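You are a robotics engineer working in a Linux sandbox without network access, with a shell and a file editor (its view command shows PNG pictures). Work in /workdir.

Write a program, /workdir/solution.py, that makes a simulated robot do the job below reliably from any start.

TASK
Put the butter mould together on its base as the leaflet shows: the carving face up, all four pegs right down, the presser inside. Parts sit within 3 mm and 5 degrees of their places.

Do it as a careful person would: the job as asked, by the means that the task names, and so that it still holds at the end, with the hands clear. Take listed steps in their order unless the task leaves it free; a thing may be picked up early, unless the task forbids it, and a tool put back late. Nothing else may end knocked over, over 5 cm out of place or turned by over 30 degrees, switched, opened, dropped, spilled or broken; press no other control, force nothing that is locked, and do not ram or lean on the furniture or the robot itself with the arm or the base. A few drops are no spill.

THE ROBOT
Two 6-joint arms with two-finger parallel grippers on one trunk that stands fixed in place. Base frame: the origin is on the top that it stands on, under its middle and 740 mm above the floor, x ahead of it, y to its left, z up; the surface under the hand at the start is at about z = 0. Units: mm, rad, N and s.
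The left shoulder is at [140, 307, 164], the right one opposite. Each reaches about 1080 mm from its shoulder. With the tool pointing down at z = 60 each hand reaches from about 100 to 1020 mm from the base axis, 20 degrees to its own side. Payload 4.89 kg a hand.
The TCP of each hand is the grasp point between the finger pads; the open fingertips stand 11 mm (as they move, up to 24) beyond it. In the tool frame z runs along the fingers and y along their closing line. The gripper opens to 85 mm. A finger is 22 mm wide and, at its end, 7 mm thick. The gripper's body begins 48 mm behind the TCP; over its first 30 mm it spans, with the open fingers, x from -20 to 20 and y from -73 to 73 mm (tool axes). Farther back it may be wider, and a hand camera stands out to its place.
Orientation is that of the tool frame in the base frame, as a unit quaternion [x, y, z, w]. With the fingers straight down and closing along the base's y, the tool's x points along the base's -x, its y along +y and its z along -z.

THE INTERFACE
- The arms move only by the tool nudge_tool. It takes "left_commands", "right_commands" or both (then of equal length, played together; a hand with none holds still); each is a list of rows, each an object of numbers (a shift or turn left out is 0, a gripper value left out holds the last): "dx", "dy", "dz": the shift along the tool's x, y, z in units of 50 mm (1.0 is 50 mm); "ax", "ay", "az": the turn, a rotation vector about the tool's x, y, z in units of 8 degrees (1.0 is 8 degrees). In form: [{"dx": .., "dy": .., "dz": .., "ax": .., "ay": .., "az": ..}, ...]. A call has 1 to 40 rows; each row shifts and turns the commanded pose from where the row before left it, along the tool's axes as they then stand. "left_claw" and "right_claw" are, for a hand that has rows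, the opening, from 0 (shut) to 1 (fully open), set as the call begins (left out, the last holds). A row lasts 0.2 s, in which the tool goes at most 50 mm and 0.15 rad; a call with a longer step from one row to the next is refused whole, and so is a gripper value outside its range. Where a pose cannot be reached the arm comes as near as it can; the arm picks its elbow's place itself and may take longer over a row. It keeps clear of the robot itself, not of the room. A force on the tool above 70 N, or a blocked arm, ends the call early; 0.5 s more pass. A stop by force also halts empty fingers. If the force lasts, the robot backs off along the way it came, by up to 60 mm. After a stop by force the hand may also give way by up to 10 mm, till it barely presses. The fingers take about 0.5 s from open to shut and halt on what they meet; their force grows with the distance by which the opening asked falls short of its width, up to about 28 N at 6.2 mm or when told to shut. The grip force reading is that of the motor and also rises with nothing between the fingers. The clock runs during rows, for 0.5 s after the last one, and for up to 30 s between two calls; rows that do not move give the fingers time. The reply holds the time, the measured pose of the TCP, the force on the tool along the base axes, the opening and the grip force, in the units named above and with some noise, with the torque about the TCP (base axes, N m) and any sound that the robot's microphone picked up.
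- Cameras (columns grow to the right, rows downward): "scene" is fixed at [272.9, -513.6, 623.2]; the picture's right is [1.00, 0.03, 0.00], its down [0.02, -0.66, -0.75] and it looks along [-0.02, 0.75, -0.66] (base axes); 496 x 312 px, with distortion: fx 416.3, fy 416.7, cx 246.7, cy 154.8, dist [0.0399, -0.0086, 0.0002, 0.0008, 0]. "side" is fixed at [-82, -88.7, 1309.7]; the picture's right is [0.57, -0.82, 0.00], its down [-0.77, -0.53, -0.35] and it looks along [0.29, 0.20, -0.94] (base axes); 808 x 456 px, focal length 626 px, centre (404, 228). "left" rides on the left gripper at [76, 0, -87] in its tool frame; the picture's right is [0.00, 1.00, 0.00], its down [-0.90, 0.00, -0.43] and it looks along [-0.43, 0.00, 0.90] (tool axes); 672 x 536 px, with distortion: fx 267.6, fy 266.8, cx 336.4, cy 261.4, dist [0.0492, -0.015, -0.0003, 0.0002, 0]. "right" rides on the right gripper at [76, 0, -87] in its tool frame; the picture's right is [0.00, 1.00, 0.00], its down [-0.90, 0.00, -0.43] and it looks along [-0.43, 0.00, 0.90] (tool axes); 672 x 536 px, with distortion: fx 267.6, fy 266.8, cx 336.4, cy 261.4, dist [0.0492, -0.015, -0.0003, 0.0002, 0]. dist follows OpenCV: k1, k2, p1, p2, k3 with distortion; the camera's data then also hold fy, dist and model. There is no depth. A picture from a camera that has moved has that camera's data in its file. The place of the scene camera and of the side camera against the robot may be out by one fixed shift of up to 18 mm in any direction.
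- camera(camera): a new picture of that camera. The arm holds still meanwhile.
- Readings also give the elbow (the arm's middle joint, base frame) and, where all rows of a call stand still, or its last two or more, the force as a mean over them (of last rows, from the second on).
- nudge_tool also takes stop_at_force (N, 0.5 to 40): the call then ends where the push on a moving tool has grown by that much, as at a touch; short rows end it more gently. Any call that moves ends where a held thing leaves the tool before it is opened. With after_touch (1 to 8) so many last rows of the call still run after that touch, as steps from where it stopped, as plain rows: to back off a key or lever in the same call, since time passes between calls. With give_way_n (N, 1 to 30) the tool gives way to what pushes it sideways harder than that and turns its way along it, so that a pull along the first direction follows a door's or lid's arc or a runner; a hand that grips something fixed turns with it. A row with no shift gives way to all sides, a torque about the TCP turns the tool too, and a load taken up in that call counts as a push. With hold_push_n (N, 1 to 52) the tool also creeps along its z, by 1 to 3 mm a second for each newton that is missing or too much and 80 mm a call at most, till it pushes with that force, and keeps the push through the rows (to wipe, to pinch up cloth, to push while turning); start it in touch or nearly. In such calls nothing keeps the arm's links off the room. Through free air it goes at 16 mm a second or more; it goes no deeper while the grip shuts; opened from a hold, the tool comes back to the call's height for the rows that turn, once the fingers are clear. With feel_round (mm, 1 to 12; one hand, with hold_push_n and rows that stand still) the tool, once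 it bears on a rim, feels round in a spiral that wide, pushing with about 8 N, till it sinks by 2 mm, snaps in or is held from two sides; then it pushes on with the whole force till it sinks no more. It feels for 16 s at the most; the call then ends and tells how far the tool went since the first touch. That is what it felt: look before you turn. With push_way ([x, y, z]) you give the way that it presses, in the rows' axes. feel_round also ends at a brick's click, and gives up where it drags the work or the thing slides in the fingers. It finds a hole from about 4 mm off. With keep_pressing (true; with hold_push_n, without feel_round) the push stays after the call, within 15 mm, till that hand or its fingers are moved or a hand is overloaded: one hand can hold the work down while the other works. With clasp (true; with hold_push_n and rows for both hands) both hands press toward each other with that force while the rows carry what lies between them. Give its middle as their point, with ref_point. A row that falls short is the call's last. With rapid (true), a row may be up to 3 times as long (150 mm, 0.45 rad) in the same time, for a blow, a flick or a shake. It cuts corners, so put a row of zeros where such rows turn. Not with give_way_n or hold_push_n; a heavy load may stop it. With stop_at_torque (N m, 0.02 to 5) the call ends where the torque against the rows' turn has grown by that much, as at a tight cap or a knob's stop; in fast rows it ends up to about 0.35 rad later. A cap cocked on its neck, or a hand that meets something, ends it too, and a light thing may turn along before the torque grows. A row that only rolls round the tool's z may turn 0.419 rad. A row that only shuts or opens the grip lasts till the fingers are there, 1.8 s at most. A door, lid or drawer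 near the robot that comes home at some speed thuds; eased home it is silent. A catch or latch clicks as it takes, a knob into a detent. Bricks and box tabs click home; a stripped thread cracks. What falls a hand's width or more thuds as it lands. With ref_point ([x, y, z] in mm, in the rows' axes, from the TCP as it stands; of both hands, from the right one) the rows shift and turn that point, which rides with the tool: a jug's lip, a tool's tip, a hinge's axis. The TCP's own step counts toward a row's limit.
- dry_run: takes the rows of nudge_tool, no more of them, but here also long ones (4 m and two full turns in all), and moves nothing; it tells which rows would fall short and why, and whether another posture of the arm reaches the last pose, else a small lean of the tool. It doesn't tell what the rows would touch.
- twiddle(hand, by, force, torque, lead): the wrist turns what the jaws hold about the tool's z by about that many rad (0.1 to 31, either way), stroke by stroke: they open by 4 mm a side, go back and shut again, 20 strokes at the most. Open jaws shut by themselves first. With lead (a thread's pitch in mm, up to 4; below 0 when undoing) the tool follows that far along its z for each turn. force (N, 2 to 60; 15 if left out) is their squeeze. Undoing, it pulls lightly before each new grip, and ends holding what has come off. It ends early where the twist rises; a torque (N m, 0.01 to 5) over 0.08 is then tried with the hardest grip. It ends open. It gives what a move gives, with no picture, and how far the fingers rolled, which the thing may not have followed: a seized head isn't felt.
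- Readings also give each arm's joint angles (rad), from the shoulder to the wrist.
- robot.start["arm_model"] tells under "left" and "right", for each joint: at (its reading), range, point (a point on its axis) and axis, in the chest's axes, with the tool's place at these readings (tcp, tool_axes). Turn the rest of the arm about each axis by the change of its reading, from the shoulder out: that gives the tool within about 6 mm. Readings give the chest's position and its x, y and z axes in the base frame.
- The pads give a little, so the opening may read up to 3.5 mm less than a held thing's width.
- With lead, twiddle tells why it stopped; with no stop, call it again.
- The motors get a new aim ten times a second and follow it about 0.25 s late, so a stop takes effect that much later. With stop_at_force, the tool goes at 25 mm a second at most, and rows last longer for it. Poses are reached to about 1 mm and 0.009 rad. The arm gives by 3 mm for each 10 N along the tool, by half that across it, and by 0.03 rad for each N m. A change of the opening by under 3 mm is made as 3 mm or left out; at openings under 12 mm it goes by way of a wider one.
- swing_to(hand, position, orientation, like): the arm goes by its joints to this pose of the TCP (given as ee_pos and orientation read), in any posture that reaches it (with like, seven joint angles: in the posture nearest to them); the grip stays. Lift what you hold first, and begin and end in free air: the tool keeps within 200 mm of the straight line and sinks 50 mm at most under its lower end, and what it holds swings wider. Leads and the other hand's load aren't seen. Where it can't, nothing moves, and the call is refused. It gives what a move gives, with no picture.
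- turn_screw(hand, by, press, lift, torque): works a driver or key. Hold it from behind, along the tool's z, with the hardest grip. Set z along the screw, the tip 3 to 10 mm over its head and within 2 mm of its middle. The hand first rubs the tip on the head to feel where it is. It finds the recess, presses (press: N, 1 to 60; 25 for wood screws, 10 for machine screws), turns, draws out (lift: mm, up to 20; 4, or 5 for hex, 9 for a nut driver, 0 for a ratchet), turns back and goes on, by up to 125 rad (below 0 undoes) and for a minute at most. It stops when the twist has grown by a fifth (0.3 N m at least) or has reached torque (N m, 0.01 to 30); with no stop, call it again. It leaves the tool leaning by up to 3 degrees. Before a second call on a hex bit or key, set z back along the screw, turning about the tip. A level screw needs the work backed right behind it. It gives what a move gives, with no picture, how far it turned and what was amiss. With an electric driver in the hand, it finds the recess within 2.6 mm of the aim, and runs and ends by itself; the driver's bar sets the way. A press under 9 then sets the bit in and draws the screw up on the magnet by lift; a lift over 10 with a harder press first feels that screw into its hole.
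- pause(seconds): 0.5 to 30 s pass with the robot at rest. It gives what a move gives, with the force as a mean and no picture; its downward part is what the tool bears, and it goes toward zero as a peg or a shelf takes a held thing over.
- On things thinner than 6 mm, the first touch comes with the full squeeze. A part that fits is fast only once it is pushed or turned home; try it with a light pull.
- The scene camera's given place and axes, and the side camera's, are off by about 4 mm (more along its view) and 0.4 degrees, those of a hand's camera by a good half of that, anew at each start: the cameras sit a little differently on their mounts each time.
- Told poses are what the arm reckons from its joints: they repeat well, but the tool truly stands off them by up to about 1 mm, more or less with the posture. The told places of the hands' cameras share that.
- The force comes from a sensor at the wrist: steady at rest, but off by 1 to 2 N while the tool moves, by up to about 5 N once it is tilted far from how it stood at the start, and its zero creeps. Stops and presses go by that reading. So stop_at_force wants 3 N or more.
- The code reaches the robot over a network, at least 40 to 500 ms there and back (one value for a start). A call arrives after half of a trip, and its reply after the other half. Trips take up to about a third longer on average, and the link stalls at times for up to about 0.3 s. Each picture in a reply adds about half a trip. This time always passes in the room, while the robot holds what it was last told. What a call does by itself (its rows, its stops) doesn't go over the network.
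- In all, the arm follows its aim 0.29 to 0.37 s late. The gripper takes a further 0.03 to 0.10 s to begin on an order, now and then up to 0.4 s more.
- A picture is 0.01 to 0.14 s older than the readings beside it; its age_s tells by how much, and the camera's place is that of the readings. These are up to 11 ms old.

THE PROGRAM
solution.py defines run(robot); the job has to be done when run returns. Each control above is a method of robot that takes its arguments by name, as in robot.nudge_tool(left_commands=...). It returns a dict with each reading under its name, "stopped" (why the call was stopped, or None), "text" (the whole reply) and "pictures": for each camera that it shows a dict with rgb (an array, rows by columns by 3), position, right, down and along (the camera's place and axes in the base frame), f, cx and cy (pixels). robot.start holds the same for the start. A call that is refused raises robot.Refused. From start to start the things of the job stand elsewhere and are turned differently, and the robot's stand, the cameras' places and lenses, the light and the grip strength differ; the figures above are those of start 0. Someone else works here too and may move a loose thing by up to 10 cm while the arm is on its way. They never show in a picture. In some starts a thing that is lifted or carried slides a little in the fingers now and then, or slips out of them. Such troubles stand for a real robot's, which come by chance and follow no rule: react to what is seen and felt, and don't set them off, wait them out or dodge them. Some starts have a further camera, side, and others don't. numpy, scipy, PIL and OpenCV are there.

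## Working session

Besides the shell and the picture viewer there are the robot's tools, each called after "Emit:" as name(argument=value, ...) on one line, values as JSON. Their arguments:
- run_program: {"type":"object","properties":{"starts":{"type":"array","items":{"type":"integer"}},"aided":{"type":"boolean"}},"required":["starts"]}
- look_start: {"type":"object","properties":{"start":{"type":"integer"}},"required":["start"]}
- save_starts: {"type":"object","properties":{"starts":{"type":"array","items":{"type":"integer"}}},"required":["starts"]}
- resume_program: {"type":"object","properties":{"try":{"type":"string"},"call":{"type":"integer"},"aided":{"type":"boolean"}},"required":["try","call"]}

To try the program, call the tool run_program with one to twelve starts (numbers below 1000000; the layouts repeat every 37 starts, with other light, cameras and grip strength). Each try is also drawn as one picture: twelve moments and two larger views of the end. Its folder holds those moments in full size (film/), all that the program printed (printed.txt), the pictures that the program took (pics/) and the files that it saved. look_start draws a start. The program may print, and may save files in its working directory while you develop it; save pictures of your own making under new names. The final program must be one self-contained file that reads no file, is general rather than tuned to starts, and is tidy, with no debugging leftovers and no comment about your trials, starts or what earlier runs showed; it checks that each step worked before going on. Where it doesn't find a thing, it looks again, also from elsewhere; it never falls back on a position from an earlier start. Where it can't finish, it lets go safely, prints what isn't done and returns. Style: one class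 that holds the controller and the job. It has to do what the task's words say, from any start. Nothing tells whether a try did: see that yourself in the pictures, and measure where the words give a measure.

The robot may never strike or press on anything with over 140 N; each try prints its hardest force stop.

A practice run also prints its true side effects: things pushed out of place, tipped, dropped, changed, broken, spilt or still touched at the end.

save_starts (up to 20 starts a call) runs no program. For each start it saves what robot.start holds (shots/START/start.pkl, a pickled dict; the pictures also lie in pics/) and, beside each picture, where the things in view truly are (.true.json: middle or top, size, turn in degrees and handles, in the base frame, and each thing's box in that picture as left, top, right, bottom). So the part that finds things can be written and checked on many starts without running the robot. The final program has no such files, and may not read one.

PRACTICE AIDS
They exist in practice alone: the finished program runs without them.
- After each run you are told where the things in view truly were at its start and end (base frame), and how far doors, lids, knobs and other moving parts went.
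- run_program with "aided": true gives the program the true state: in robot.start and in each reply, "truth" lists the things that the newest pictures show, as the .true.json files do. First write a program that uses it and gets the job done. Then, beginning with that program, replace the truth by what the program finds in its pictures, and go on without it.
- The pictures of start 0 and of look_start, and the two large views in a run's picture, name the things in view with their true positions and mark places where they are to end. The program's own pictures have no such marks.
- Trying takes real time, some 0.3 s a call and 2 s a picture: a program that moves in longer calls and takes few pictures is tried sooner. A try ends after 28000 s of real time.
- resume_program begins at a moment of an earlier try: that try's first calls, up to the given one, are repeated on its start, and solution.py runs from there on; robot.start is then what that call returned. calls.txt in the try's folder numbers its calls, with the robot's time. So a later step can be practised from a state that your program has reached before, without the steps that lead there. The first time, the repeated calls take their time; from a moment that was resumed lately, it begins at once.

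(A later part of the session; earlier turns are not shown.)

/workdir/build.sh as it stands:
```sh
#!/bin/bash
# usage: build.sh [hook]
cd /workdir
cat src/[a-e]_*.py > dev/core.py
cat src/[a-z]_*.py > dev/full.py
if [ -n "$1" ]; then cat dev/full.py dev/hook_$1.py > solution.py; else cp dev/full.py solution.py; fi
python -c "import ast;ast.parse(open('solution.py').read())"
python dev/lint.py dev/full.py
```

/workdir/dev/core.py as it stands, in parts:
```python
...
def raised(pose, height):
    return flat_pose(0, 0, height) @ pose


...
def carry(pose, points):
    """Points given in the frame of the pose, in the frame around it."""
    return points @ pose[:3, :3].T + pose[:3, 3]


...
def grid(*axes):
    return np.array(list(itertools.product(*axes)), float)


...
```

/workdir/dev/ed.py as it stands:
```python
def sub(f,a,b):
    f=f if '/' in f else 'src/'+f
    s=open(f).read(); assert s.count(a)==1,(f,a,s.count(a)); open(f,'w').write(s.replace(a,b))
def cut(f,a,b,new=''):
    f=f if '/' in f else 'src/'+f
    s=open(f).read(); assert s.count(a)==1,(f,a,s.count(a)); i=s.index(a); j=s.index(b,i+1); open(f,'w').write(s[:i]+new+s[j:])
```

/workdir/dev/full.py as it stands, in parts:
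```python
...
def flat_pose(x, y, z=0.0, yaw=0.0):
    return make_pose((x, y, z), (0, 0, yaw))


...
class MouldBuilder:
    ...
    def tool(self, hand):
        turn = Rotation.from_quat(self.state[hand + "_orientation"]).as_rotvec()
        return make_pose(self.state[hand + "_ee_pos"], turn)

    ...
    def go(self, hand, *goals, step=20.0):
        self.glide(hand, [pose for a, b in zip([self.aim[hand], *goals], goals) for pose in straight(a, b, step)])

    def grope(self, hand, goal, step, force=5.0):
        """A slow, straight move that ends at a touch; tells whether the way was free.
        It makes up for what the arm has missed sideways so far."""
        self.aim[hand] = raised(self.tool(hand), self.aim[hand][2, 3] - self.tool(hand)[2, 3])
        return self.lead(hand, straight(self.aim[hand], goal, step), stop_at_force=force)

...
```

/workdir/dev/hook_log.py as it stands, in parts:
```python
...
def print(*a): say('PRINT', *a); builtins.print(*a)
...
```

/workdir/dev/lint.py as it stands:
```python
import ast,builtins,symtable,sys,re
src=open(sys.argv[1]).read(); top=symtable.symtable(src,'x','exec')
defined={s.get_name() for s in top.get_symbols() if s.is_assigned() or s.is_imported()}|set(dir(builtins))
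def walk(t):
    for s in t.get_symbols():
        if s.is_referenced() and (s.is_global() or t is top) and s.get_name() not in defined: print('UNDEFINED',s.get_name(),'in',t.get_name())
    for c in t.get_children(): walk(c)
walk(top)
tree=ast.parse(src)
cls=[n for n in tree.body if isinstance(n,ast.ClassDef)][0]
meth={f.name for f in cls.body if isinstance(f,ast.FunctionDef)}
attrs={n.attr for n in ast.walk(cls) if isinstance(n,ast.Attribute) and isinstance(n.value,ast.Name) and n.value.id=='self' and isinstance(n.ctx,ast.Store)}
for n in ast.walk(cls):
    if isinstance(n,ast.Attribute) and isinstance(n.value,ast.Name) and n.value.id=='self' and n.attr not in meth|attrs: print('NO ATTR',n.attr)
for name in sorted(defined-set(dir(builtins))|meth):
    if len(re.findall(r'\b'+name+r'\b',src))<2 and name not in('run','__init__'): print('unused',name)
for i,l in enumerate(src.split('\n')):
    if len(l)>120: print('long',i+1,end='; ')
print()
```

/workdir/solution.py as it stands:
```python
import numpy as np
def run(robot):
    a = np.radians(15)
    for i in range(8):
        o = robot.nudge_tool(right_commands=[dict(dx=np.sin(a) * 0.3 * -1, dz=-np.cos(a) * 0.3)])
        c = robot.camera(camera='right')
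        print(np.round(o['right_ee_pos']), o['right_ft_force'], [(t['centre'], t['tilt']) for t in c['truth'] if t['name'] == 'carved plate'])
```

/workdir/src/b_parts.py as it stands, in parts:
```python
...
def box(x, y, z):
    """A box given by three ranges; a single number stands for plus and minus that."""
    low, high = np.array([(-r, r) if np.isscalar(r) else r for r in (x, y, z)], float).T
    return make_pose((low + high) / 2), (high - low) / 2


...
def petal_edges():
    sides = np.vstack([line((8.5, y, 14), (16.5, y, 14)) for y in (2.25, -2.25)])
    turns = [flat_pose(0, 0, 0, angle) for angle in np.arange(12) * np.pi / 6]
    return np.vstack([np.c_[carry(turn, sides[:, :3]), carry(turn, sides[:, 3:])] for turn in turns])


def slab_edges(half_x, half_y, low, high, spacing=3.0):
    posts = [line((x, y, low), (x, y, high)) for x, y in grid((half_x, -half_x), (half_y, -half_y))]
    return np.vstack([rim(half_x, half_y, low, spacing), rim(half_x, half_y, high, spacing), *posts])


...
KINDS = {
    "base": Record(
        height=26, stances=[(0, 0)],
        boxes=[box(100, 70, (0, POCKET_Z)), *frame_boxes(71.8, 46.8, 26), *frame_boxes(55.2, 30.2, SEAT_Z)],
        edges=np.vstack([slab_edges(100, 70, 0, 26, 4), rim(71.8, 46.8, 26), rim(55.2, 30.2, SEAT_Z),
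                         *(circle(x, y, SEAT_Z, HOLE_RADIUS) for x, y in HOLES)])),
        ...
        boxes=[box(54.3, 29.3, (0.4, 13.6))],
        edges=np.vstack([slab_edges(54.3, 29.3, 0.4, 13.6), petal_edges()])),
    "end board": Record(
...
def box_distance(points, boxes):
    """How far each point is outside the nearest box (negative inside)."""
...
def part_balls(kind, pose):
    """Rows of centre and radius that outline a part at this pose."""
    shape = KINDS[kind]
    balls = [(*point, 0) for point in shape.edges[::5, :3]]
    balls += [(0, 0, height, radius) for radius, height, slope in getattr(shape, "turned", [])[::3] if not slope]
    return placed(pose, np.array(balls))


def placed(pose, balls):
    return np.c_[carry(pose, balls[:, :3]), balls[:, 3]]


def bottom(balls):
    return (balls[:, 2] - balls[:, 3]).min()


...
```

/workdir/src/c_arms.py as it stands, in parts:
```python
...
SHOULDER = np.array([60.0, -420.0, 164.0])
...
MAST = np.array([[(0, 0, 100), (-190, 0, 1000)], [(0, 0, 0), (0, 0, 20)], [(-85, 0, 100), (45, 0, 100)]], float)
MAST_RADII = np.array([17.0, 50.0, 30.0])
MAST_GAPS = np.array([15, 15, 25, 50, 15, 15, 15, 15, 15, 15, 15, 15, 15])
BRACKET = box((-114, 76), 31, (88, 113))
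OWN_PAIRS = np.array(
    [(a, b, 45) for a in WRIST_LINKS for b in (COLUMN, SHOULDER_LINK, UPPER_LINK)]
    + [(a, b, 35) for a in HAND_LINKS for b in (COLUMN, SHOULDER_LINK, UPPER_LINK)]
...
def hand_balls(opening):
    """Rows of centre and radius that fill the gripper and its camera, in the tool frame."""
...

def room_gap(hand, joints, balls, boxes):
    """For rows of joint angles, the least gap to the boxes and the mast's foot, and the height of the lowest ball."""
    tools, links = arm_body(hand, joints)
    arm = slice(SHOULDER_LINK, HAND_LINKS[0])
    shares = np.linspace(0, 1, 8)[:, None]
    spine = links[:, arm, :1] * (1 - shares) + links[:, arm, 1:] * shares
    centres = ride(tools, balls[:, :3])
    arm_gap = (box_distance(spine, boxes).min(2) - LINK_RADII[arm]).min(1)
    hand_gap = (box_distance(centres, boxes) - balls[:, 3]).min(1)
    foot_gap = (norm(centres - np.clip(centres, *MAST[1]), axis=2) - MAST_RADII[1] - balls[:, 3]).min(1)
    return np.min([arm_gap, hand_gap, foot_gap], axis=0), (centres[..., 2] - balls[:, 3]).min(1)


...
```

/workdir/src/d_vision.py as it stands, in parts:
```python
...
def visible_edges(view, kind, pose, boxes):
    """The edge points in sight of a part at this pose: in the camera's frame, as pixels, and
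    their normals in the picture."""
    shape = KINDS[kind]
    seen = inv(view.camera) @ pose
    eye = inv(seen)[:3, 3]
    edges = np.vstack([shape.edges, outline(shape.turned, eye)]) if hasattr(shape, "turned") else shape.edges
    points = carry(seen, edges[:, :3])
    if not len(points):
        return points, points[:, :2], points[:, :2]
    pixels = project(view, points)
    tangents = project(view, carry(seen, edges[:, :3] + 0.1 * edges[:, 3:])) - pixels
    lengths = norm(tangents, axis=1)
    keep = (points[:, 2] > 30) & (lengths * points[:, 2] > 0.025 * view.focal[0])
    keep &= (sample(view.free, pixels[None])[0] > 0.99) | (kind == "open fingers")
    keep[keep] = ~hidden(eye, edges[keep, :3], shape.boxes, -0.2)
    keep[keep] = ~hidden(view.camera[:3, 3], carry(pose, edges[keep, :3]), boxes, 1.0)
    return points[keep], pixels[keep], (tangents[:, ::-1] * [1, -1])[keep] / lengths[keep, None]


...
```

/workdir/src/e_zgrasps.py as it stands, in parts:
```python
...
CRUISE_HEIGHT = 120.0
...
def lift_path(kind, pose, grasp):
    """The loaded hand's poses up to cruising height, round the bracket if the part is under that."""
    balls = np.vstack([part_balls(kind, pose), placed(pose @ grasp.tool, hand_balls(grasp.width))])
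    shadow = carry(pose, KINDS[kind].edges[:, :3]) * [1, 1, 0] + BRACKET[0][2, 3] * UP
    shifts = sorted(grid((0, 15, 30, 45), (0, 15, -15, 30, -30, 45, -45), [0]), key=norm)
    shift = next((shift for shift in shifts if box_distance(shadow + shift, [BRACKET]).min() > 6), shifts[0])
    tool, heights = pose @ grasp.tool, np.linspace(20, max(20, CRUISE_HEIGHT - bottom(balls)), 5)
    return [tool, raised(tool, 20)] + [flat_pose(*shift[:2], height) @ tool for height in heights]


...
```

View /workdir/a.jpg

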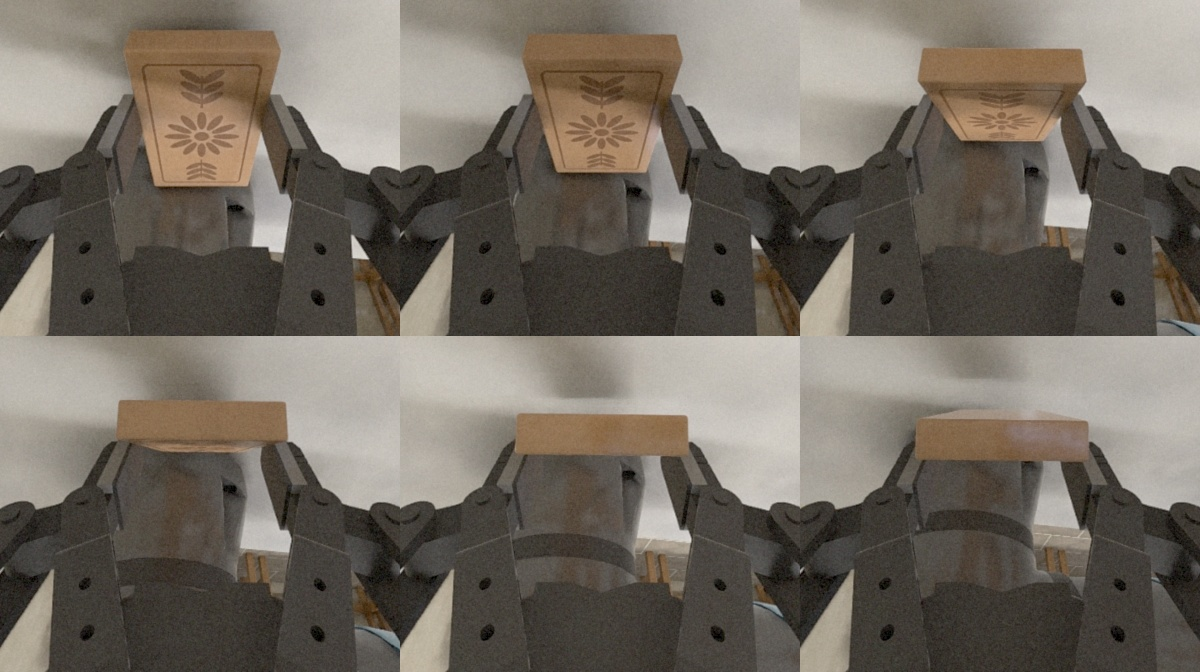

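View /workdir/runs/047_start144/film.png

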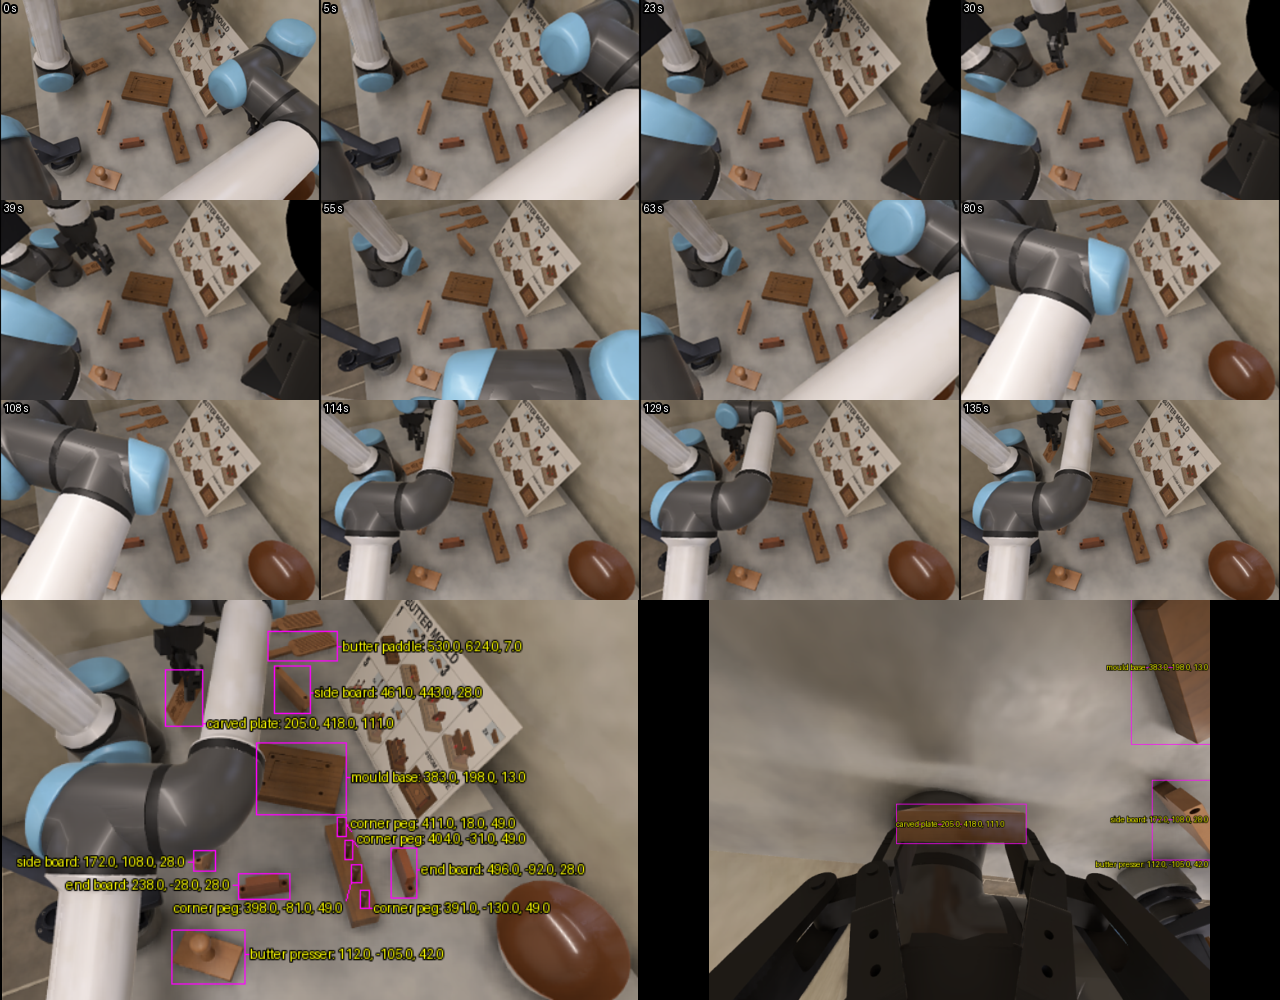

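```bash
cd /workdir && cp dev/full.py solution.py && cat >> solution.py <<'E'

def run(robot):
    m = MouldBuilder(robot)
    h = 'right'
    T0 = m.aim[h].copy()
    m.go(h, flat_pose(0, 0, 4) @ T0)
    for z in (8, 20, 30, 50, 80, 120, 160):
        m.go(h, flat_pose(45, 0, m.aim[h][2, 3] - T0[2, 3]) @ T0, flat_pose(45, 0, z) @ T0)
        ok = m.grope(h, flat_pose(-22, 0, z) @ T0, 2.0, 3.0)
        c = robot.camera(camera='right')
        print(z, ok, np.round(m.tool(h)[:3, 3] - T0[:3, 3]), m.state['right_ft_force'], [(t['centre'], t['tilt']) for t in c['truth'] if t['name'] == 'carved plate'], (m.state['stopped'] or '')[:80])
E
```

```text
(no output)
```

Emit:
resume_program(try="043_start144", call=40, aided=true)

```text
start 144: the program crashed; ended at 144 s after 8 calls; force stops 0; side effects: none; picture: runs/048_start144/film.png
truly, at the start (base frame, mm): mould base middle [383.0, 198.0, 13.0], turned 147.0 degrees; carved plate middle [195.0, 416.0, 7.0], turned -169.0 degrees; end board middle [238.0, -28.0, 28.0], turned 167.0 degrees; side board middle [461.0, 443.0, 28.0], turned -77.0 degrees; end board middle [496.0, -92.0, 28.0], turned 80.0 degrees; side board middle [172.0, 108.0, 28.0], turned 60.0 degrees; corner peg middle [411.0, 18.0, 49.0], turned -98.0 degrees; corner peg middle [404.0, -31.0, 49.0], turned -98.0 degrees; corner peg middle [398.0, -81.0, 49.0], turned -98.0 degrees; corner peg middle [391.0, -130.0, 49.0], turned -98.0 degrees; butter presser middle [112.0, -105.0, 42.0], turned -38.0 degrees; leaflet middle [656.0, 188.0, 133.0], turned -92.0 degrees; buttermilk basin middle [650.0, -310.0, 43.0], turned -90.0 degrees; peg block middle [401.0, -56.0, 18.0], turned -98.0 degrees; butter paddle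 middle [530.0, 624.0, 7.0], turned 93.0 degrees
truly, at the end (base frame, mm): mould base middle [383.0, 198.0, 13.0], turned 147.0 degrees; carved plate middle [219.0, 418.0, 7.0], turned -167.0 degrees; end board middle [238.0, -28.0, 28.0], turned 167.0 degrees; side board middle [461.0, 443.0, 28.0], turned -77.0 degrees; end board middle [496.0, -92.0, 28.0], turned 80.0 degrees; side board middle [172.0, 108.0, 28.0], turned 60.0 degrees; corner peg middle [411.0, 18.0, 49.0], turned -98.0 degrees; corner peg middle [404.0, -31.0, 49.0], turned -98.0 degrees; corner peg middle [398.0, -81.0, 49.0], turned -98.0 degrees; corner peg middle [391.0, -130.0, 49.0], turned -98.0 degrees; butter presser middle [112.0, -105.0, 42.0], turned -38.0 degrees; butter paddle middle [530.0, 624.0, 7.0], turned 93.0 degrees; butter paddle middle [530.0, 738.0, 7.0], turned 86.0 degrees
8 False [-3.  0.  8.] [1.2, 0.1, -0.9] [([192.0, 415.0, 15.0], 0)] stopped in row 27 (right hand): the force on the tool changed by as much as was 
20 False [-3.  1. 20.] [0.9, 0.3, 0.0] [([192.0, 416.0, 27.0], 0)] stopped in row 27 (right hand): the force on the tool changed by as much as was 
Traceback (most recent call last):
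  File "solution.py", line 1905, in run
    m.go(h, flat_pose(45, 0, m.aim[h][2, 3] - T0[2, 3]) @ T0, flat_pose(45, 0, z) @ T0)
    ~~~~^^^^^^^^^^^^^^^^^^^^^^^^^^^^^^^^^^^^^^^^^^^^^^^^^^^^^^^^^^^^^^^^^^^^^^^^^^^^^^^
  File "solution.py", line 1263, in go
    self.glide(hand, [pose for a, b in zip([self.aim[hand], *goals], goals) for pose in straight(a, b, step)])
    ~~~~~~~~~~^^^^^^^^^^^^^^^^^^^^^^^^^^^^^^^^^^^^^^^^^^^^^^^^^^^^^^^^^^^^^^^^^^^^^^^^^^^^^^^^^^^^^^^^^^^^^^^^
  File "solution.py", line 1258, in glide
    raise RuntimeError(f"the {hand} arm was stopped on its way")
RuntimeError: the right arm was stopped on its way
```

```bash
cd /workdir && sed -i 's/for z in (8, 20, 30, 50, 80, 120, 160):/for z in (40, 80, 120, 160):/' solution.py && tail -12 solution.py
```

```text
    builder.finish()

def run(robot):
    m = MouldBuilder(robot)
    h = 'right'
    T0 = m.aim[h].copy()
    m.go(h, flat_pose(0, 0, 4) @ T0)
    for z in (40, 80, 120, 160):
        m.go(h, flat_pose(45, 0, m.aim[h][2, 3] - T0[2, 3]) @ T0, flat_pose(45, 0, z) @ T0)
        ok = m.grope(h, flat_pose(-22, 0, z) @ T0, 2.0, 3.0)
        c = robot.camera(camera='right')
        print(z, ok, np.round(m.tool(h)[:3, 3] - T0[:3, 3]), m.state['right_ft_force'], [(t['centre'], t['tilt']) for t in c['truth'] if t['name'] == 'carved plate'], (m.state['stopped'] or '')[:80])
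```

Emit:
resume_program(try="043_start144", call=40, aided=true)

```text
start 144: the program crashed; ended at 154 s after 12 calls; force stops 0; side effects: bm print is still touched; picture: runs/049_start144/film.png
truly, at the start (base frame, mm): mould base middle [383.0, 198.0, 13.0], turned 147.0 degrees; carved plate middle [195.0, 416.0, 7.0], turned -169.0 degrees; end board middle [238.0, -28.0, 28.0], turned 167.0 degrees; side board middle [461.0, 443.0, 28.0], turned -77.0 degrees; end board middle [496.0, -92.0, 28.0], turned 80.0 degrees; side board middle [172.0, 108.0, 28.0], turned 60.0 degrees; corner peg middle [411.0, 18.0, 49.0], turned -98.0 degrees; corner peg middle [404.0, -31.0, 49.0], turned -98.0 degrees; corner peg middle [398.0, -81.0, 49.0], turned -98.0 degrees; corner peg middle [391.0, -130.0, 49.0], turned -98.0 degrees; butter presser middle [112.0, -105.0, 42.0], turned -38.0 degrees; leaflet middle [656.0, 188.0, 133.0], turned -92.0 degrees; buttermilk basin middle [650.0, -310.0, 43.0], turned -90.0 degrees; peg block middle [401.0, -56.0, 18.0], turned -98.0 degrees; butter paddle middle [530.0, 624.0, 7.0], turned 93.0 degrees
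truly, at the end (base frame, mm): mould base middle [383.0, 198.0, 13.0], turned 147.0 degrees; carved plate middle [240.0, 414.0, 137.0], turned -169.0 degrees; end board middle [238.0, -28.0, 28.0], turned 167.0 degrees; side board middle [461.0, 443.0, 28.0], turned -77.0 degrees; end board middle [496.0, -92.0, 28.0], turned 80.0 degrees; side board middle [172.0, 108.0, 28.0], turned 60.0 degrees; corner peg middle [411.0, 18.0, 49.0], turned -98.0 degrees; corner peg middle [404.0, -31.0, 49.0], turned -98.0 degrees; corner peg middle [398.0, -81.0, 49.0], turned -98.0 degrees; corner peg middle [391.0, -130.0, 49.0], turned -98.0 degrees; butter presser middle [112.0, -105.0, 42.0], turned -38.0 degrees; butter paddle middle [530.0, 624.0, 7.0], turned 93.0 degrees
40 False [23.  0. 40.] [1.7, 0.1, -0.4] [([218.0, 416.0, 47.0], 0)] stopped in row 14 (right hand): the force on the tool changed by as much as was 
80 True [-22.   0.  80.] [0.9, -0.5, -0.5] [([174.0, 416.0, 87.0], 0)] 
120 False [  0.   0. 120.] [1.0, 0.0, -0.8] [([195.0, 416.0, 127.0], 0)] stopped in row 25 (right hand): the force on the tool changed by as much as was 
Traceback (most recent call last):
  File "solution.py", line 1905, in run
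    m.go(h, flat_pose(45, 0, m.aim[h][2, 3] - T0[2, 3]) @ T0, flat_pose(45, 0, z) @ T0)
    ~~~~^^^^^^^^^^^^^^^^^^^^^^^^^^^^^^^^^^^^^^^^^^^^^^^^^^^^^^^^^^^^^^^^^^^^^^^^^^^^^^^
  File "solution.py", line 1263, in go
    self.glide(hand, [pose for a, b in zip([self.aim[hand], *goals], goals) for pose in straight(a, b, step)])
    ~~~~~~~~~~^^^^^^^^^^^^^^^^^^^^^^^^^^^^^^^^^^^^^^^^^^^^^^^^^^^^^^^^^^^^^^^^^^^^^^^^^^^^^^^^^^^^^^^^^^^^^^^^
  File "solution.py", line 1258, in glide
    raise RuntimeError(f"the {hand} arm was stopped on its way")
RuntimeError: the right arm was stopped on its way
```

```bash
cd /workdir && python - <<'E'
import sys; sys.path[:0]=['dev']
from ed import *
sub('src/c_arms.py','''def room_gap(hand, joints, balls, boxes):
    """For rows of joint angles, the least gap to the boxes and the mast's foot, and the height of the lowest ball."""
''','''def foot_distance(points):
    """How far points are from the mast's foot and from the collars round the arms' columns."""
    beside = np.hypot(points[..., 0] - SHOULDER[0], np.abs(points[..., 1]) + SHOULDER[1]) - COLLAR_RADIUS
    collar = np.maximum(beside, np.abs(points[..., 2] - COLLAR_HEIGHT) - 20)
    return np.minimum(collar, norm(points - np.clip(points, *MAST[1]), axis=-1) - MAST_RADII[1])


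def room_gap(hand, joints, balls, boxes):
    """For rows of joint angles, the least gap to the boxes and the robot's feet, and the height of the lowest ball."""
''')
sub('src/c_arms.py','''    hand_gap = (box_distance(centres, boxes) - balls[:, 3]).min(1)
    foot_gap = (norm(centres - np.clip(centres, *MAST[1]), axis=2) - MAST_RADII[1] - balls[:, 3]).min(1)
    return np.min([arm_gap, hand_gap, foot_gap], axis=0), (centres[..., 2] - balls[:, 3]).min(1)
''','''    hand_gap = (np.minimum(box_distance(centres, boxes), foot_distance(centres)) - balls[:, 3]).min(1)
    return np.minimum(arm_gap, hand_gap), (centres[..., 2] - balls[:, 3]).min(1)
''')
sub('src/c_arms.py','''BRACKET = box((-114, 76), 31, (88, 113))
''','''BRACKET = box((-114, 76), 31, (88, 113))
COLLAR_RADIUS, COLLAR_HEIGHT = 101.0, 54.0
''')
sub('src/e_zgrasps.py','''    """The loaded hand's poses up to cruising height, round the bracket if the part is under that."""
    balls = np.vstack([part_balls(kind, pose), placed(pose @ grasp.tool, hand_balls(grasp.width))])
    shadow = carry(pose, KINDS[kind].edges[:, :3]) * [1, 1, 0] + BRACKET[0][2, 3] * UP
    shifts = sorted(grid((0, 15, 30, 45), (0, 15, -15, 30, -30, 45, -45), [0]), key=norm)
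    shift = next((shift for shift in shifts if box_distance(shadow + shift, [BRACKET]).min() > 6), shifts[0])
    tool, heights = pose @ grasp.tool, np.linspace(20, max(20, CRUISE_HEIGHT - bottom(balls)), 5)
    return [tool, raised(tool, 20)] + [flat_pose(*shift[:2], height) @ tool for height in heights]
''','''    """The loaded hand's poses up to cruising height, round the bracket or a collar if the part is under that."""
    balls = np.vstack([part_balls(kind, pose), placed(pose @ grasp.tool, hand_balls(grasp.width))])
    shadow = carry(pose, KINDS[kind].edges[:, :3]) * [1, 1, 0]
    shifts = sorted(grid((0, 15, 30, 45), (0, 15, -15, 30, -30, 45, -45), [0]), key=norm)
    shift = next((shift for shift in shifts if foot_distance(shadow + shift + COLLAR_HEIGHT * UP).min() > 6
                  and box_distance(shadow + shift + BRACKET[0][2, 3] * UP, [BRACKET]).min() > 6), shifts[0])
    tool, heights = pose @ grasp.tool, np.linspace(10, max(10, CRUISE_HEIGHT - bottom(balls)), 5)
    return [tool, raised(tool, 10)] + [flat_pose(*shift[:2], height) @ tool for height in heights]
''')
sub('src/b_parts.py','''        edges=np.vstack([slab_edges(54.3, 29.3, 0.4, 13.6), petal_edges()])),''','''        edges=slab_edges(54.3, 29.3, 0.4, 13.6)),''')
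sub('src/d_vision.py','''    points = carry(seen, edges[:, :3])
    if not len(points):''','''    if kind == "plate" and eye[2] > 2 * shape.height:
        edges = np.vstack([edges, KINDS["carving"].edges])
    points = carry(seen, edges[:, :3])
    if not len(points):''')
E
grep -n "\.edges" src/*.py | cut -c1-170
```

```text
src/b_parts.py:162:    balls = [(*point, 0) for point in shape.edges[::5, :3]]
src/d_vision.py:113:    edges = np.vstack([shape.edges, outline(shape.turned, eye)]) if hasattr(shape, "turned") else shape.edges
src/d_vision.py:115:        edges = np.vstack([edges, KINDS["carving"].edges])
src/e_search.py:177:    model, count, variants = KINDS[kind].edges[::4], 24, [np.eye(4)]
src/e_zgrasps.py:26:                ends = carry(inv(tool), grid(np.ptp(shape.edges[:, 0]) / 2 * np.array(SIGNS), [0], [faces.height]))
src/e_zgrasps.py:47:    shadow = carry(pose, KINDS[kind].edges[:, :3]) * [1, 1, 0]
```

```bash
cd /workdir && ./build.sh log
```

```text
(no output)
```

Emit:
run_program(starts=[181,183,168,150,140,145,149,151,152,153,154,155], aided=true)

```text
start 181: the program ran to its end; ended at 637 s after 308 calls; force stops 0; side effects: none; picture: runs/050_start181/film.png
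truly, at the start (base frame, mm): mould base middle [383.0, 198.0, 13.0], turned 147.0 degrees; carved plate middle [195.0, 416.0, 7.0], turned -169.0 degrees; end board middle [238.0, -28.0, 28.0], turned 167.0 degrees; side board middle [461.0, 444.0, 28.0], turned -77.0 degrees; end board middle [496.0, -92.0, 28.0], turned 80.0 degrees; side board middle [172.0, 108.0, 28.0], turned 61.0 degrees; corner peg middle [411.0, 18.0, 49.0], turned -98.0 degrees; corner peg middle [404.0, -31.0, 49.0], turned -98.0 degrees; corner peg middle [398.0, -81.0, 49.0], turned -98.0 degrees; corner peg middle [391.0, -130.0, 49.0], turned -98.0 degrees; butter presser middle [112.0, -105.0, 42.0], turned -38.0 degrees; leaflet middle [656.0, 188.0, 133.0], turned -92.0 degrees; buttermilk basin middle [650.0, -310.0, 43.0], turned -90.0 degrees; peg block middle [401.0, -56.0, 18.0], turned -98.0 degrees
truly, at the end (base frame, mm): mould base middle [384.0, 198.0, 13.0], turned 146.0 degrees; carved plate middle [384.0, 198.0, 25.0], turned 146.0 degrees; end board middle [437.0, 164.0, 50.0], turned -124.0 degrees; side board middle [405.0, 230.0, 50.0], turned -34.0 degrees; end board middle [331.0, 234.0, 50.0], turned 56.0 degrees; side board middle [362.0, 167.0, 50.0], turned 146.0 degrees; corner peg middle [415.0, 132.0, 53.0], turned -91.0 degrees; corner peg middle [310.0, 202.0, 53.0], turned -32.0 degrees; corner peg middle [457.0, 195.0, 53.0], turned 135.0 degrees; corner peg middle [352.0, 265.0, 53.0], turned -68.0 degrees; butter presser middle [385.0, 198.0, 74.0], turned 146.0 degrees
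The mould is put together.

start 183: the program ran to its end; ended at 714 s after 301 calls; force stops 0; side effects: none; picture: runs/050_start183/film.png
truly, at the start (base frame, mm): mould base middle [282.0, 107.0, 13.0], turned -126.0 degrees; carved plate middle [153.0, 313.0, 7.0], turned -176.0 degrees; end board middle [119.0, -70.0, 28.0], turned 74.0 degrees; side board middle [295.0, 318.0, 28.0], turned 99.0 degrees; end board middle [419.0, -116.0, 28.0], turned -83.0 degrees; side board middle [536.0, 277.0, 28.0], turned 11.0 degrees; corner peg middle [339.0, -65.0, 49.0], turned -91.0 degrees; corner peg middle [338.0, -115.0, 49.0], turned -91.0 degrees; corner peg middle [336.0, -165.0, 49.0], turned -91.0 degrees; corner peg middle [335.0, -215.0, 49.0], turned -91.0 degrees; butter presser middle [216.0, -345.0, 42.0], turned -56.0 degrees; leaflet middle [636.0, -7.0, 133.0], turned -94.0 degrees; buttermilk basin middle [650.0, -410.0, 43.0], turned -90.0 degrees; peg block middle [337.0, -140.0, 18.0], turned -91.0 degrees; chicory canister middle [690.0, -730.0, 67.0], turned -82.0 degrees
truly, at the end (base frame, mm): mould base middle [281.0, 106.0, 13.0], turned -126.0 degrees; end board middle [245.0, 54.0, 50.0], turned 145.0 degrees; side board middle [250.0, 127.0, 50.0], turned 54.0 degrees; end board middle [318.0, 157.0, 50.0], turned -35.0 degrees; side board middle [313.0, 84.0, 50.0], turned 54.0 degrees; corner peg middle [276.0, 32.0, 53.0], turned 144.0 degrees; corner peg middle [214.0, 76.0, 53.0], turned 174.0 degrees; corner peg middle [287.0, 178.0, 53.0], turned 174.0 degrees; corner peg middle [350.0, 135.0, 53.0], turned -36.0 degrees; butter presser middle [282.0, 106.0, 74.0], turned 54.0 degrees
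The mould is put together.

start 168: the program ran to its end; ended at 830 s after 342 calls; force stops 0; side effects: none; picture: runs/050_start168/film.png
truly, at the start (base frame, mm): mould base middle [293.0, 198.0, 13.0], turned 90.0 degrees; carved plate middle [201.0, 445.0, 7.0], turned -18.0 degrees; end board middle [258.0, -111.0, 28.0], turned 101.0 degrees; side board middle [440.0, 291.0, 28.0], turned -87.0 degrees; end board middle [136.0, 212.0, 28.0], turned -22.0 degrees; side board middle [428.0, 471.0, 28.0], turned 10.0 degrees; corner peg middle [446.0, 67.0, 49.0], turned -77.0 degrees; corner peg middle [457.0, 19.0, 49.0], turned -77.0 degrees; corner peg middle [469.0, -30.0, 49.0], turned -77.0 degrees; corner peg middle [481.0, -79.0, 49.0], turned -77.0 degrees; butter presser middle [125.0, -205.0, 42.0], turned 6.0 degrees; leaflet middle [644.0, 155.0, 133.0], turned -86.0 degrees; peg block middle [463.0, -6.0, 18.0], turned -77.0 degrees; buttermilk basin middle [650.0, -310.0, 43.0], turned -90.0 degrees
truly, at the end (base frame, mm): mould base middle [294.0, 197.0, 13.0], turned 90.0 degrees; carved plate middle [294.0, 197.0, 25.0], turned 90.0 degrees; end board middle [294.0, 260.0, 50.0], turned 0.0 degrees; side board middle [332.0, 197.0, 50.0], turned -91.0 degrees; end board middle [293.0, 134.0, 50.0], turned -1.0 degrees; side board middle [256.0, 198.0, 50.0], turned -91.0 degrees; corner peg middle [331.0, 134.0, 53.0], turned 151.0 degrees; corner peg middle [255.0, 135.0, 53.0], turned -1.0 degrees; corner peg middle [333.0, 261.0, 53.0], turned 29.0 degrees; corner peg middle [256.0, 261.0, 53.0], turned 72.0 degrees; butter presser middle [295.0, 197.0, 74.0], turned 89.0 degrees
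the end board slipped out of the left hand
The mould is put together.

start 150: the program ran to its end; ended at 624 s after 303 calls; force stops 0; side effects: none; picture: runs/050_start150/film.png
truly, at the start (base frame, mm): mould base middle [164.0, 2.0, 13.0], turned -101.0 degrees; carved plate middle [93.0, 287.0, 7.0], turned 170.0 degrees; end board middle [316.0, -2.0, 28.0], turned 147.0 degrees; side board middle [370.0, 94.0, 28.0], turned -170.0 degrees; end board middle [414.0, -166.0, 28.0], turned 96.0 degrees; side board middle [317.0, 238.0, 28.0], turned -115.0 degrees; corner peg middle [358.0, -129.0, 49.0], turned -95.0 degrees; corner peg middle [354.0, -178.0, 49.0], turned -95.0 degrees; corner peg middle [350.0, -228.0, 49.0], turned -95.0 degrees; corner peg middle [346.0, -278.0, 49.0], turned -95.0 degrees; butter presser middle [85.0, -247.0, 42.0], turned 13.0 degrees; leaflet middle [592.0, 44.0, 133.0], turned -92.0 degrees; buttermilk basin middle [600.0, -460.0, 43.0], turned -90.0 degrees; chicory canister middle [640.0, -780.0, 67.0], turned -82.0 degrees; peg block middle [352.0, -203.0, 18.0], turned -95.0 degrees
truly, at the end (base frame, mm): mould base middle [164.0, 1.0, 13.0], turned -101.0 degrees; carved plate middle [164.0, 1.0, 25.0], turned -101.0 degrees; end board middle [176.0, 63.0, 50.0], turned 169.0 degrees; side board middle [201.0, -7.0, 50.0], turned -101.0 degrees; end board middle [152.0, -61.0, 50.0], turned -11.0 degrees; side board middle [127.0, 8.0, 50.0], turned -101.0 degrees; corner peg middle [213.0, 55.0, 53.0], turned -86.0 degrees; corner peg middle [115.0, -54.0, 53.0], turned -161.0 degrees; corner peg middle [190.0, -69.0, 53.0], turned 139.0 degrees; corner peg middle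 [139.0, 70.0, 53.0], turned -101.0 degrees; butter presser middle [164.0, 1.0, 74.0], turned 79.0 degrees
The mould is put together.

start 140: the program ran to its end; ended at 664 s after 310 calls; force stops 0; side effects: none; picture: runs/050_start140/film.png
truly, at the start (base frame, mm): mould base middle [228.0, 259.0, 13.0], turned -89.0 degrees; carved plate middle [212.0, 470.0, 7.0], turned 114.0 degrees; end board middle [262.0, -104.0, 28.0], turned 160.0 degrees; side board middle [362.0, 359.0, 28.0], turned 60.0 degrees; end board middle [290.0, 51.0, 28.0], turned 135.0 degrees; side board middle [454.0, 366.0, 28.0], turned -99.0 degrees; corner peg middle [435.0, 19.0, 49.0], turned -84.0 degrees; corner peg middle [440.0, -31.0, 49.0], turned -84.0 degrees; corner peg middle [445.0, -81.0, 49.0], turned -84.0 degrees; corner peg middle [451.0, -130.0, 49.0], turned -84.0 degrees; butter presser middle [201.0, -225.0, 42.0], turned -172.0 degrees; buttermilk basin middle [650.0, -310.0, 43.0], turned -90.0 degrees; peg block middle [443.0, -56.0, 18.0], turned -84.0 degrees; leaflet middle [609.0, 66.0, 133.0], turned -91.0 degrees; butter paddle middle [530.0, 624.0, 7.0], turned 93.0 degrees
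truly, at the end (base frame, mm): mould base middle [227.0, 260.0, 13.0], turned -89.0 degrees; end board middle [226.0, 323.0, 50.0], turned -180.0 degrees; side board middle [265.0, 261.0, 50.0], turned 91.0 degrees; end board middle [228.0, 197.0, 50.0], turned -179.0 degrees; side board middle [189.0, 260.0, 50.0], turned -89.0 degrees; corner peg middle [266.0, 197.0, 53.0], turned 91.0 degrees; corner peg middle [188.0, 323.0, 53.0], turned -30.0 degrees; corner peg middle [190.0, 197.0, 53.0], turned 1.0 degrees; corner peg middle [264.0, 324.0, 53.0], turned -179.0 degrees; butter presser middle [226.0, 261.0, 74.0], turned -89.0 degrees
The mould is put together.

start 145: the program ran to its end; ended at 737 s after 333 calls; force stops 0; side effects: none; picture: runs/050_start145/film.png
truly, at the start (base frame, mm): mould base middle [315.0, 180.0, 13.0], turned -90.0 degrees; carved plate middle [303.0, 361.0, 7.0], turned 16.0 degrees; end board middle [175.0, 57.0, 28.0], turned 49.0 degrees; side board middle [110.0, 264.0, 28.0], turned 170.0 degrees; end board middle [454.0, 176.0, 28.0], turned -171.0 degrees; side board middle [307.0, 524.0, 28.0], turned 75.0 degrees; corner peg middle [399.0, 22.0, 49.0], turned -129.0 degrees; corner peg middle [367.0, -17.0, 49.0], turned -129.0 degrees; corner peg middle [336.0, -56.0, 49.0], turned -129.0 degrees; corner peg middle [305.0, -95.0, 49.0], turned -129.0 degrees; butter presser middle [327.0, -283.0, 42.0], turned 21.0 degrees; leaflet middle [642.0, 190.0, 133.0], turned -96.0 degrees; buttermilk basin middle [650.0, -310.0, 43.0], turned -90.0 degrees; peg block middle [352.0, -36.0, 18.0], turned -129.0 degrees; butter paddle middle [530.0, 624.0, 7.0], turned 93.0 degrees
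truly, at the end (base frame, mm): mould base middle [317.0, 179.0, 13.0], turned -90.0 degrees; carved plate middle [317.0, 178.0, 25.0], turned -90.0 degrees; end board middle [316.0, 242.0, 50.0], turned 1.0 degrees; side board middle [355.0, 179.0, 50.0], turned 90.0 degrees; end board middle [317.0, 116.0, 50.0], turned -179.0 degrees; side board middle [279.0, 178.0, 50.0], turned 90.0 degrees; corner peg middle [280.0, 115.0, 53.0], turned -151.0 degrees; corner peg middle [355.0, 116.0, 53.0], turned 89.0 degrees; corner peg middle [355.0, 242.0, 53.0], turned 167.0 degrees; corner peg middle [279.0, 241.0, 53.0], turned -91.0 degrees; butter presser middle [317.0, 178.0, 74.0], turned 90.0 degrees
the presser slipped out of the left hand
The mould is put together.

start 149: the program ran to its end; ended at 604 s after 301 calls; force stops 0; side effects: none; picture: runs/050_start149/film.png
truly, at the start (base frame, mm): mould base middle [348.0, 104.0, 13.0], turned 87.0 degrees; carved plate middle [115.0, 219.0, 7.0], turned -165.0 degrees; end board middle [120.0, 28.0, 28.0], turned 129.0 degrees; side board middle [251.0, 386.0, 28.0], turned -149.0 degrees; end board middle [13.0, -127.0, 28.0], turned 176.0 degrees; side board middle [409.0, 311.0, 28.0], turned 6.0 degrees; corner peg middle [343.0, -76.0, 49.0], turned -77.0 degrees; corner peg middle [355.0, -125.0, 49.0], turned -77.0 degrees; corner peg middle [367.0, -173.0, 49.0], turned -77.0 degrees; corner peg middle [378.0, -222.0, 49.0], turned -77.0 degrees; butter presser middle [324.0, -356.0, 42.0], turned 79.0 degrees; leaflet middle [611.0, 50.0, 133.0], turned -90.0 degrees; buttermilk basin middle [600.0, -410.0, 43.0], turned -90.0 degrees; chicory canister middle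 [640.0, -730.0, 67.0], turned -82.0 degrees; cocoa canister middle [640.0, -855.0, 57.0], turned -96.0 degrees; peg block middle [361.0, -149.0, 18.0], turned -77.0 degrees
truly, at the end (base frame, mm): mould base middle [349.0, 104.0, 13.0], turned 87.0 degrees; carved plate middle [349.0, 104.0, 25.0], turned 87.0 degrees; end board middle [346.0, 41.0, 50.0], turned -3.0 degrees; side board middle [387.0, 102.0, 50.0], turned -92.0 degrees; end board middle [351.0, 167.0, 50.0], turned 177.0 degrees; side board middle [311.0, 106.0, 50.0], turned -93.0 degrees; corner peg middle [384.0, 39.0, 53.0], turned 178.0 degrees; corner peg middle [314.0, 169.0, 53.0], turned -33.0 degrees; corner peg middle [308.0, 43.0, 53.0], turned -32.0 degrees; corner peg middle [390.0, 165.0, 53.0], turned 177.0 degrees; butter presser middle [349.0, 103.0, 74.0], turned 87.0 degrees
The mould is put together.

start 151: the program ran to its end; ended at 782 s after 329 calls; force stops 0; side effects: none; picture: runs/050_start151/film.png
truly, at the start (base frame, mm): mould base middle [378.0, 166.0, 13.0], turned 168.0 degrees; carved plate middle [285.0, 429.0, 7.0], turned -131.0 degrees; end board middle [307.0, 4.0, 28.0], turned 122.0 degrees; side board middle [170.0, 241.0, 28.0], turned 151.0 degrees; end board middle [356.0, -105.0, 28.0], turned -79.0 degrees; side board middle [454.0, 345.0, 28.0], turned -36.0 degrees; corner peg middle [457.0, 27.0, 49.0], turned -78.0 degrees; corner peg middle [467.0, -22.0, 49.0], turned -78.0 degrees; corner peg middle [478.0, -70.0, 49.0], turned -78.0 degrees; corner peg middle [489.0, -119.0, 49.0], turned -78.0 degrees; butter presser middle [210.0, -165.0, 42.0], turned -38.0 degrees; leaflet middle [644.0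, 251.0, 133.0], turned -90.0 degrees; buttermilk basin middle [650.0, -310.0, 43.0], turned -90.0 degrees; peg block middle [473.0, -46.0, 18.0], turned -78.0 degrees; butter paddle middle [530.0, 624.0, 7.0], turned 93.0 degrees
truly, at the end (base frame, mm): mould base middle [379.0, 167.0, 13.0], turned 168.0 degrees; carved plate middle [379.0, 167.0, 25.0], turned 168.0 degrees; end board middle [441.0, 154.0, 50.0], turned 78.0 degrees; side board middle [370.0, 130.0, 50.0], turned 168.0 degrees; end board middle [316.0, 180.0, 50.0], turned -102.0 degrees; side board middle [387.0, 204.0, 50.0], turned 168.0 degrees; corner peg middle [432.0, 117.0, 53.0], turned -12.0 degrees; corner peg middle [325.0, 218.0, 53.0], turned -102.0 degrees; corner peg middle [308.0, 144.0, 53.0], turned -102.0 degrees; corner peg middle [448.0, 191.0, 53.0], turned 168.0 degrees; butter presser middle [377.0, 167.0, 74.0], turned 168.0 degrees
the side board slipped out of the left hand
The mould is put together.

start 152: the program ran to its end; ended at 869 s after 357 calls; force stops 0; side effects: none; picture: runs/050_start152/film.png
truly, at the start (base frame, mm): mould base middle [316.0, 160.0, 13.0], turned -168.0 degrees; carved plate middle [43.0, 245.0, 7.0], turned 63.0 degrees; end board middle [115.0, 101.0, 28.0], turned 35.0 degrees; side board middle [298.0, 333.0, 28.0], turned 118.0 degrees; end board middle [268.0, -26.0, 28.0], turned 73.0 degrees; side board middle [322.0, 465.0, 28.0], turned 176.0 degrees; corner peg middle [408.0, 10.0, 49.0], turned -97.0 degrees; corner peg middle [402.0, -40.0, 49.0], turned -97.0 degrees; corner peg middle [396.0, -90.0, 49.0], turned -97.0 degrees; corner peg middle [391.0, -139.0, 49.0], turned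 -97.0 degrees; butter presser middle [86.0, -115.0, 42.0], turned 4.0 degrees; leaflet middle [581.0, 127.0, 133.0], turned -89.0 degrees; buttermilk basin middle [600.0, -310.0, 43.0], turned -90.0 degrees; peg block middle [399.0, -65.0, 18.0], turned -97.0 degrees
truly, at the end (base frame, mm): mould base middle [316.0, 162.0, 13.0], turned -168.0 degrees; carved plate middle [317.0, 162.0, 25.0], turned 12.0 degrees; end board middle [254.0, 149.0, 50.0], turned 102.0 degrees; side board middle [309.0, 200.0, 50.0], turned -168.0 degrees; end board middle [378.0, 175.0, 50.0], turned 101.0 degrees; side board middle [323.0, 125.0, 50.0], turned 11.0 degrees; corner peg middle [262.0, 112.0, 53.0], turned -79.0 degrees; corner peg middle [386.0, 138.0, 53.0], turned 89.0 degrees; corner peg middle [247.0, 186.0, 53.0], turned -20.0 degrees; corner peg middle [371.0, 213.0, 53.0], turned -78.0 degrees; butter presser middle [316.0, 162.0, 74.0], turned 11.0 degrees
the side board slipped out of the left hand
The mould is put together.

start 153: the program ran to its end; ended at 677 s after 321 calls; force stops 0; side effects: none; picture: runs/050_start153/film.png
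truly, at the start (base frame, mm): mould base middle [413.0, 155.0, 13.0], turned -1.0 degrees; carved plate middle [217.0, 333.0, 7.0], turned 2.0 degrees; end board middle [257.0, 84.0, 28.0], turned 118.0 degrees; side board middle [264.0, 437.0, 28.0], turned 143.0 degrees; end board middle [229.0, 233.0, 28.0], turned -141.0 degrees; side board middle [516.0, 434.0, 28.0], turned 99.0 degrees; corner peg middle [446.0, 28.0, 49.0], turned -86.0 degrees; corner peg middle [449.0, -22.0, 49.0], turned -86.0 degrees; corner peg middle [453.0, -71.0, 49.0], turned -86.0 degrees; corner peg middle [456.0, -121.0, 49.0], turned -86.0 degrees; butter presser middle [304.0, -101.0, 42.0], turned 55.0 degrees; leaflet middle [659.0, 151.0, 133.0], turned -92.0 degrees; peg block middle [451.0, -47.0, 18.0], turned -86.0 degrees; butter paddle middle [530.0, 624.0, 7.0], turned 93.0 degrees; buttermilk basin middle [650.0, -310.0, 43.0], turned -90.0 degrees
truly, at the end (base frame, mm): mould base middle [413.0, 156.0, 13.0], turned -2.0 degrees; carved plate middle [413.0, 156.0, 25.0], turned -1.0 degrees; end board middle [350.0, 157.0, 50.0], turned 89.0 degrees; side board middle [413.0, 117.0, 50.0], turned 178.0 degrees; end board middle [476.0, 153.0, 50.0], turned -92.0 degrees; side board middle [414.0, 194.0, 50.0], turned -2.0 degrees; corner peg middle [349.0, 119.0, 53.0], turned -93.0 degrees; corner peg middle [476.0, 116.0, 53.0], turned -58.0 degrees; corner peg middle [351.0, 195.0, 53.0], turned 31.0 degrees; corner peg middle [478.0, 192.0, 53.0], turned -58.0 degrees; butter presser middle [414.0, 155.0, 74.0], turned -2.0 degrees
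The mould is put together.

start 154: the program ran to its end; ended at 775 s after 305 calls; force stops 0; side effects: none; picture: runs/050_start154/film.png
truly, at the start (base frame, mm): mould base middle [203.0, 138.0, 13.0], turned -171.0 degrees; carved plate middle [221.0, 344.0, 7.0], turned 116.0 degrees; end board middle [387.0, 157.0, 28.0], turned 29.0 degrees; side board middle [486.0, 225.0, 28.0], turned 95.0 degrees; end board middle [497.0, -111.0, 28.0], turned 66.0 degrees; side board middle [412.0, 474.0, 28.0], turned 3.0 degrees; corner peg middle [410.0, 25.0, 49.0], turned -90.0 degrees; corner peg middle [410.0, -25.0, 49.0], turned -90.0 degrees; corner peg middle [410.0, -75.0, 49.0], turned -90.0 degrees; corner peg middle [410.0, -125.0, 49.0], turned -90.0 degrees; butter presser middle [252.0, -50.0, 42.0], turned 150.0 degrees; buttermilk basin middle [650.0, -310.0, 43.0], turned -90.0 degrees; leaflet middle [656.0, 100.0, 133.0], turned -92.0 degrees; peg block middle [410.0, -50.0, 18.0], turned -90.0 degrees; chicory canister middle [690.0, -630.0, 67.0], turned -82.0 degrees
truly, at the end (base frame, mm): mould base middle [202.0, 138.0, 13.0], turned -171.0 degrees; carved plate middle [203.0, 138.0, 25.0], turned -171.0 degrees; end board middle [264.0, 148.0, 50.0], turned 99.0 degrees; side board middle [208.0, 100.0, 50.0], turned 9.0 degrees; end board middle [140.0, 128.0, 50.0], turned 99.0 degrees; side board middle [196.0, 175.0, 50.0], turned 9.0 degrees; corner peg middle [146.0, 91.0, 53.0], turned -64.0 degrees; corner peg middle [134.0, 166.0, 53.0], turned -80.0 degrees; corner peg middle [270.0, 110.0, 53.0], turned 100.0 degrees; corner peg middle [258.0, 185.0, 53.0], turned 99.0 degrees; butter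 presser middle [203.0, 138.0, 74.0], turned -171.0 degrees
The mould is put together.

start 155: the program ran to its end; ended at 702 s after 300 calls; force stops 0; side effects: none; picture: runs/050_start155/film.png
truly, at the start (base frame, mm): mould base middle [298.0, 0.0, 13.0], turned -91.0 degrees; carved plate middle [89.0, 217.0, 7.0], turned 111.0 degrees; end board middle [84.0, -125.0, 28.0], turned 2.0 degrees; side board middle [327.0, 225.0, 28.0], turned -94.0 degrees; end board middle [139.0, 28.0, 28.0], turned -107.0 degrees; side board middle [480.0, 148.0, 28.0], turned 104.0 degrees; corner peg middle [360.0, -167.0, 49.0], turned -78.0 degrees; corner peg middle [371.0, -216.0, 49.0], turned -78.0 degrees; corner peg middle [381.0, -265.0, 49.0], turned -78.0 degrees; corner peg middle [392.0, -314.0, 49.0], turned -78.0 degrees; butter presser middle [200.0, -404.0, 42.0], turned -106.0 degrees; buttermilk basin middle [650.0, -510.0, 43.0], turned -90.0 degrees; chicory canister middle [690.0, -830.0, 67.0], turned -82.0 degrees; peg block middle [376.0, -240.0, 18.0], turned -78.0 degrees; leaflet middle [660.0, 89.0, 133.0], turned -89.0 degrees
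truly, at the end (base frame, mm): mould base middle [298.0, 0.0, 13.0], turned -91.0 degrees; carved plate middle [298.0, 1.0, 25.0], turned 89.0 degrees; end board middle [297.0, -63.0, 50.0], turned 0.0 degrees; side board middle [260.0, 0.0, 50.0], turned -91.0 degrees; end board middle [299.0, 63.0, 50.0], turned 179.0 degrees; side board middle [336.0, 0.0, 50.0], turned 89.0 degrees; corner peg middle [259.0, -63.0, 53.0], turned 178.0 degrees; corner peg middle [335.0, -63.0, 53.0], turned 149.0 degrees; corner peg middle [261.0, 64.0, 53.0], turned -58.0 degrees; corner peg middle [337.0, 63.0, 53.0], turned -90.0 degrees; butter presser middle [298.0, 0.0, 74.0], turned -91.0 degrees
The mould is put together.
```

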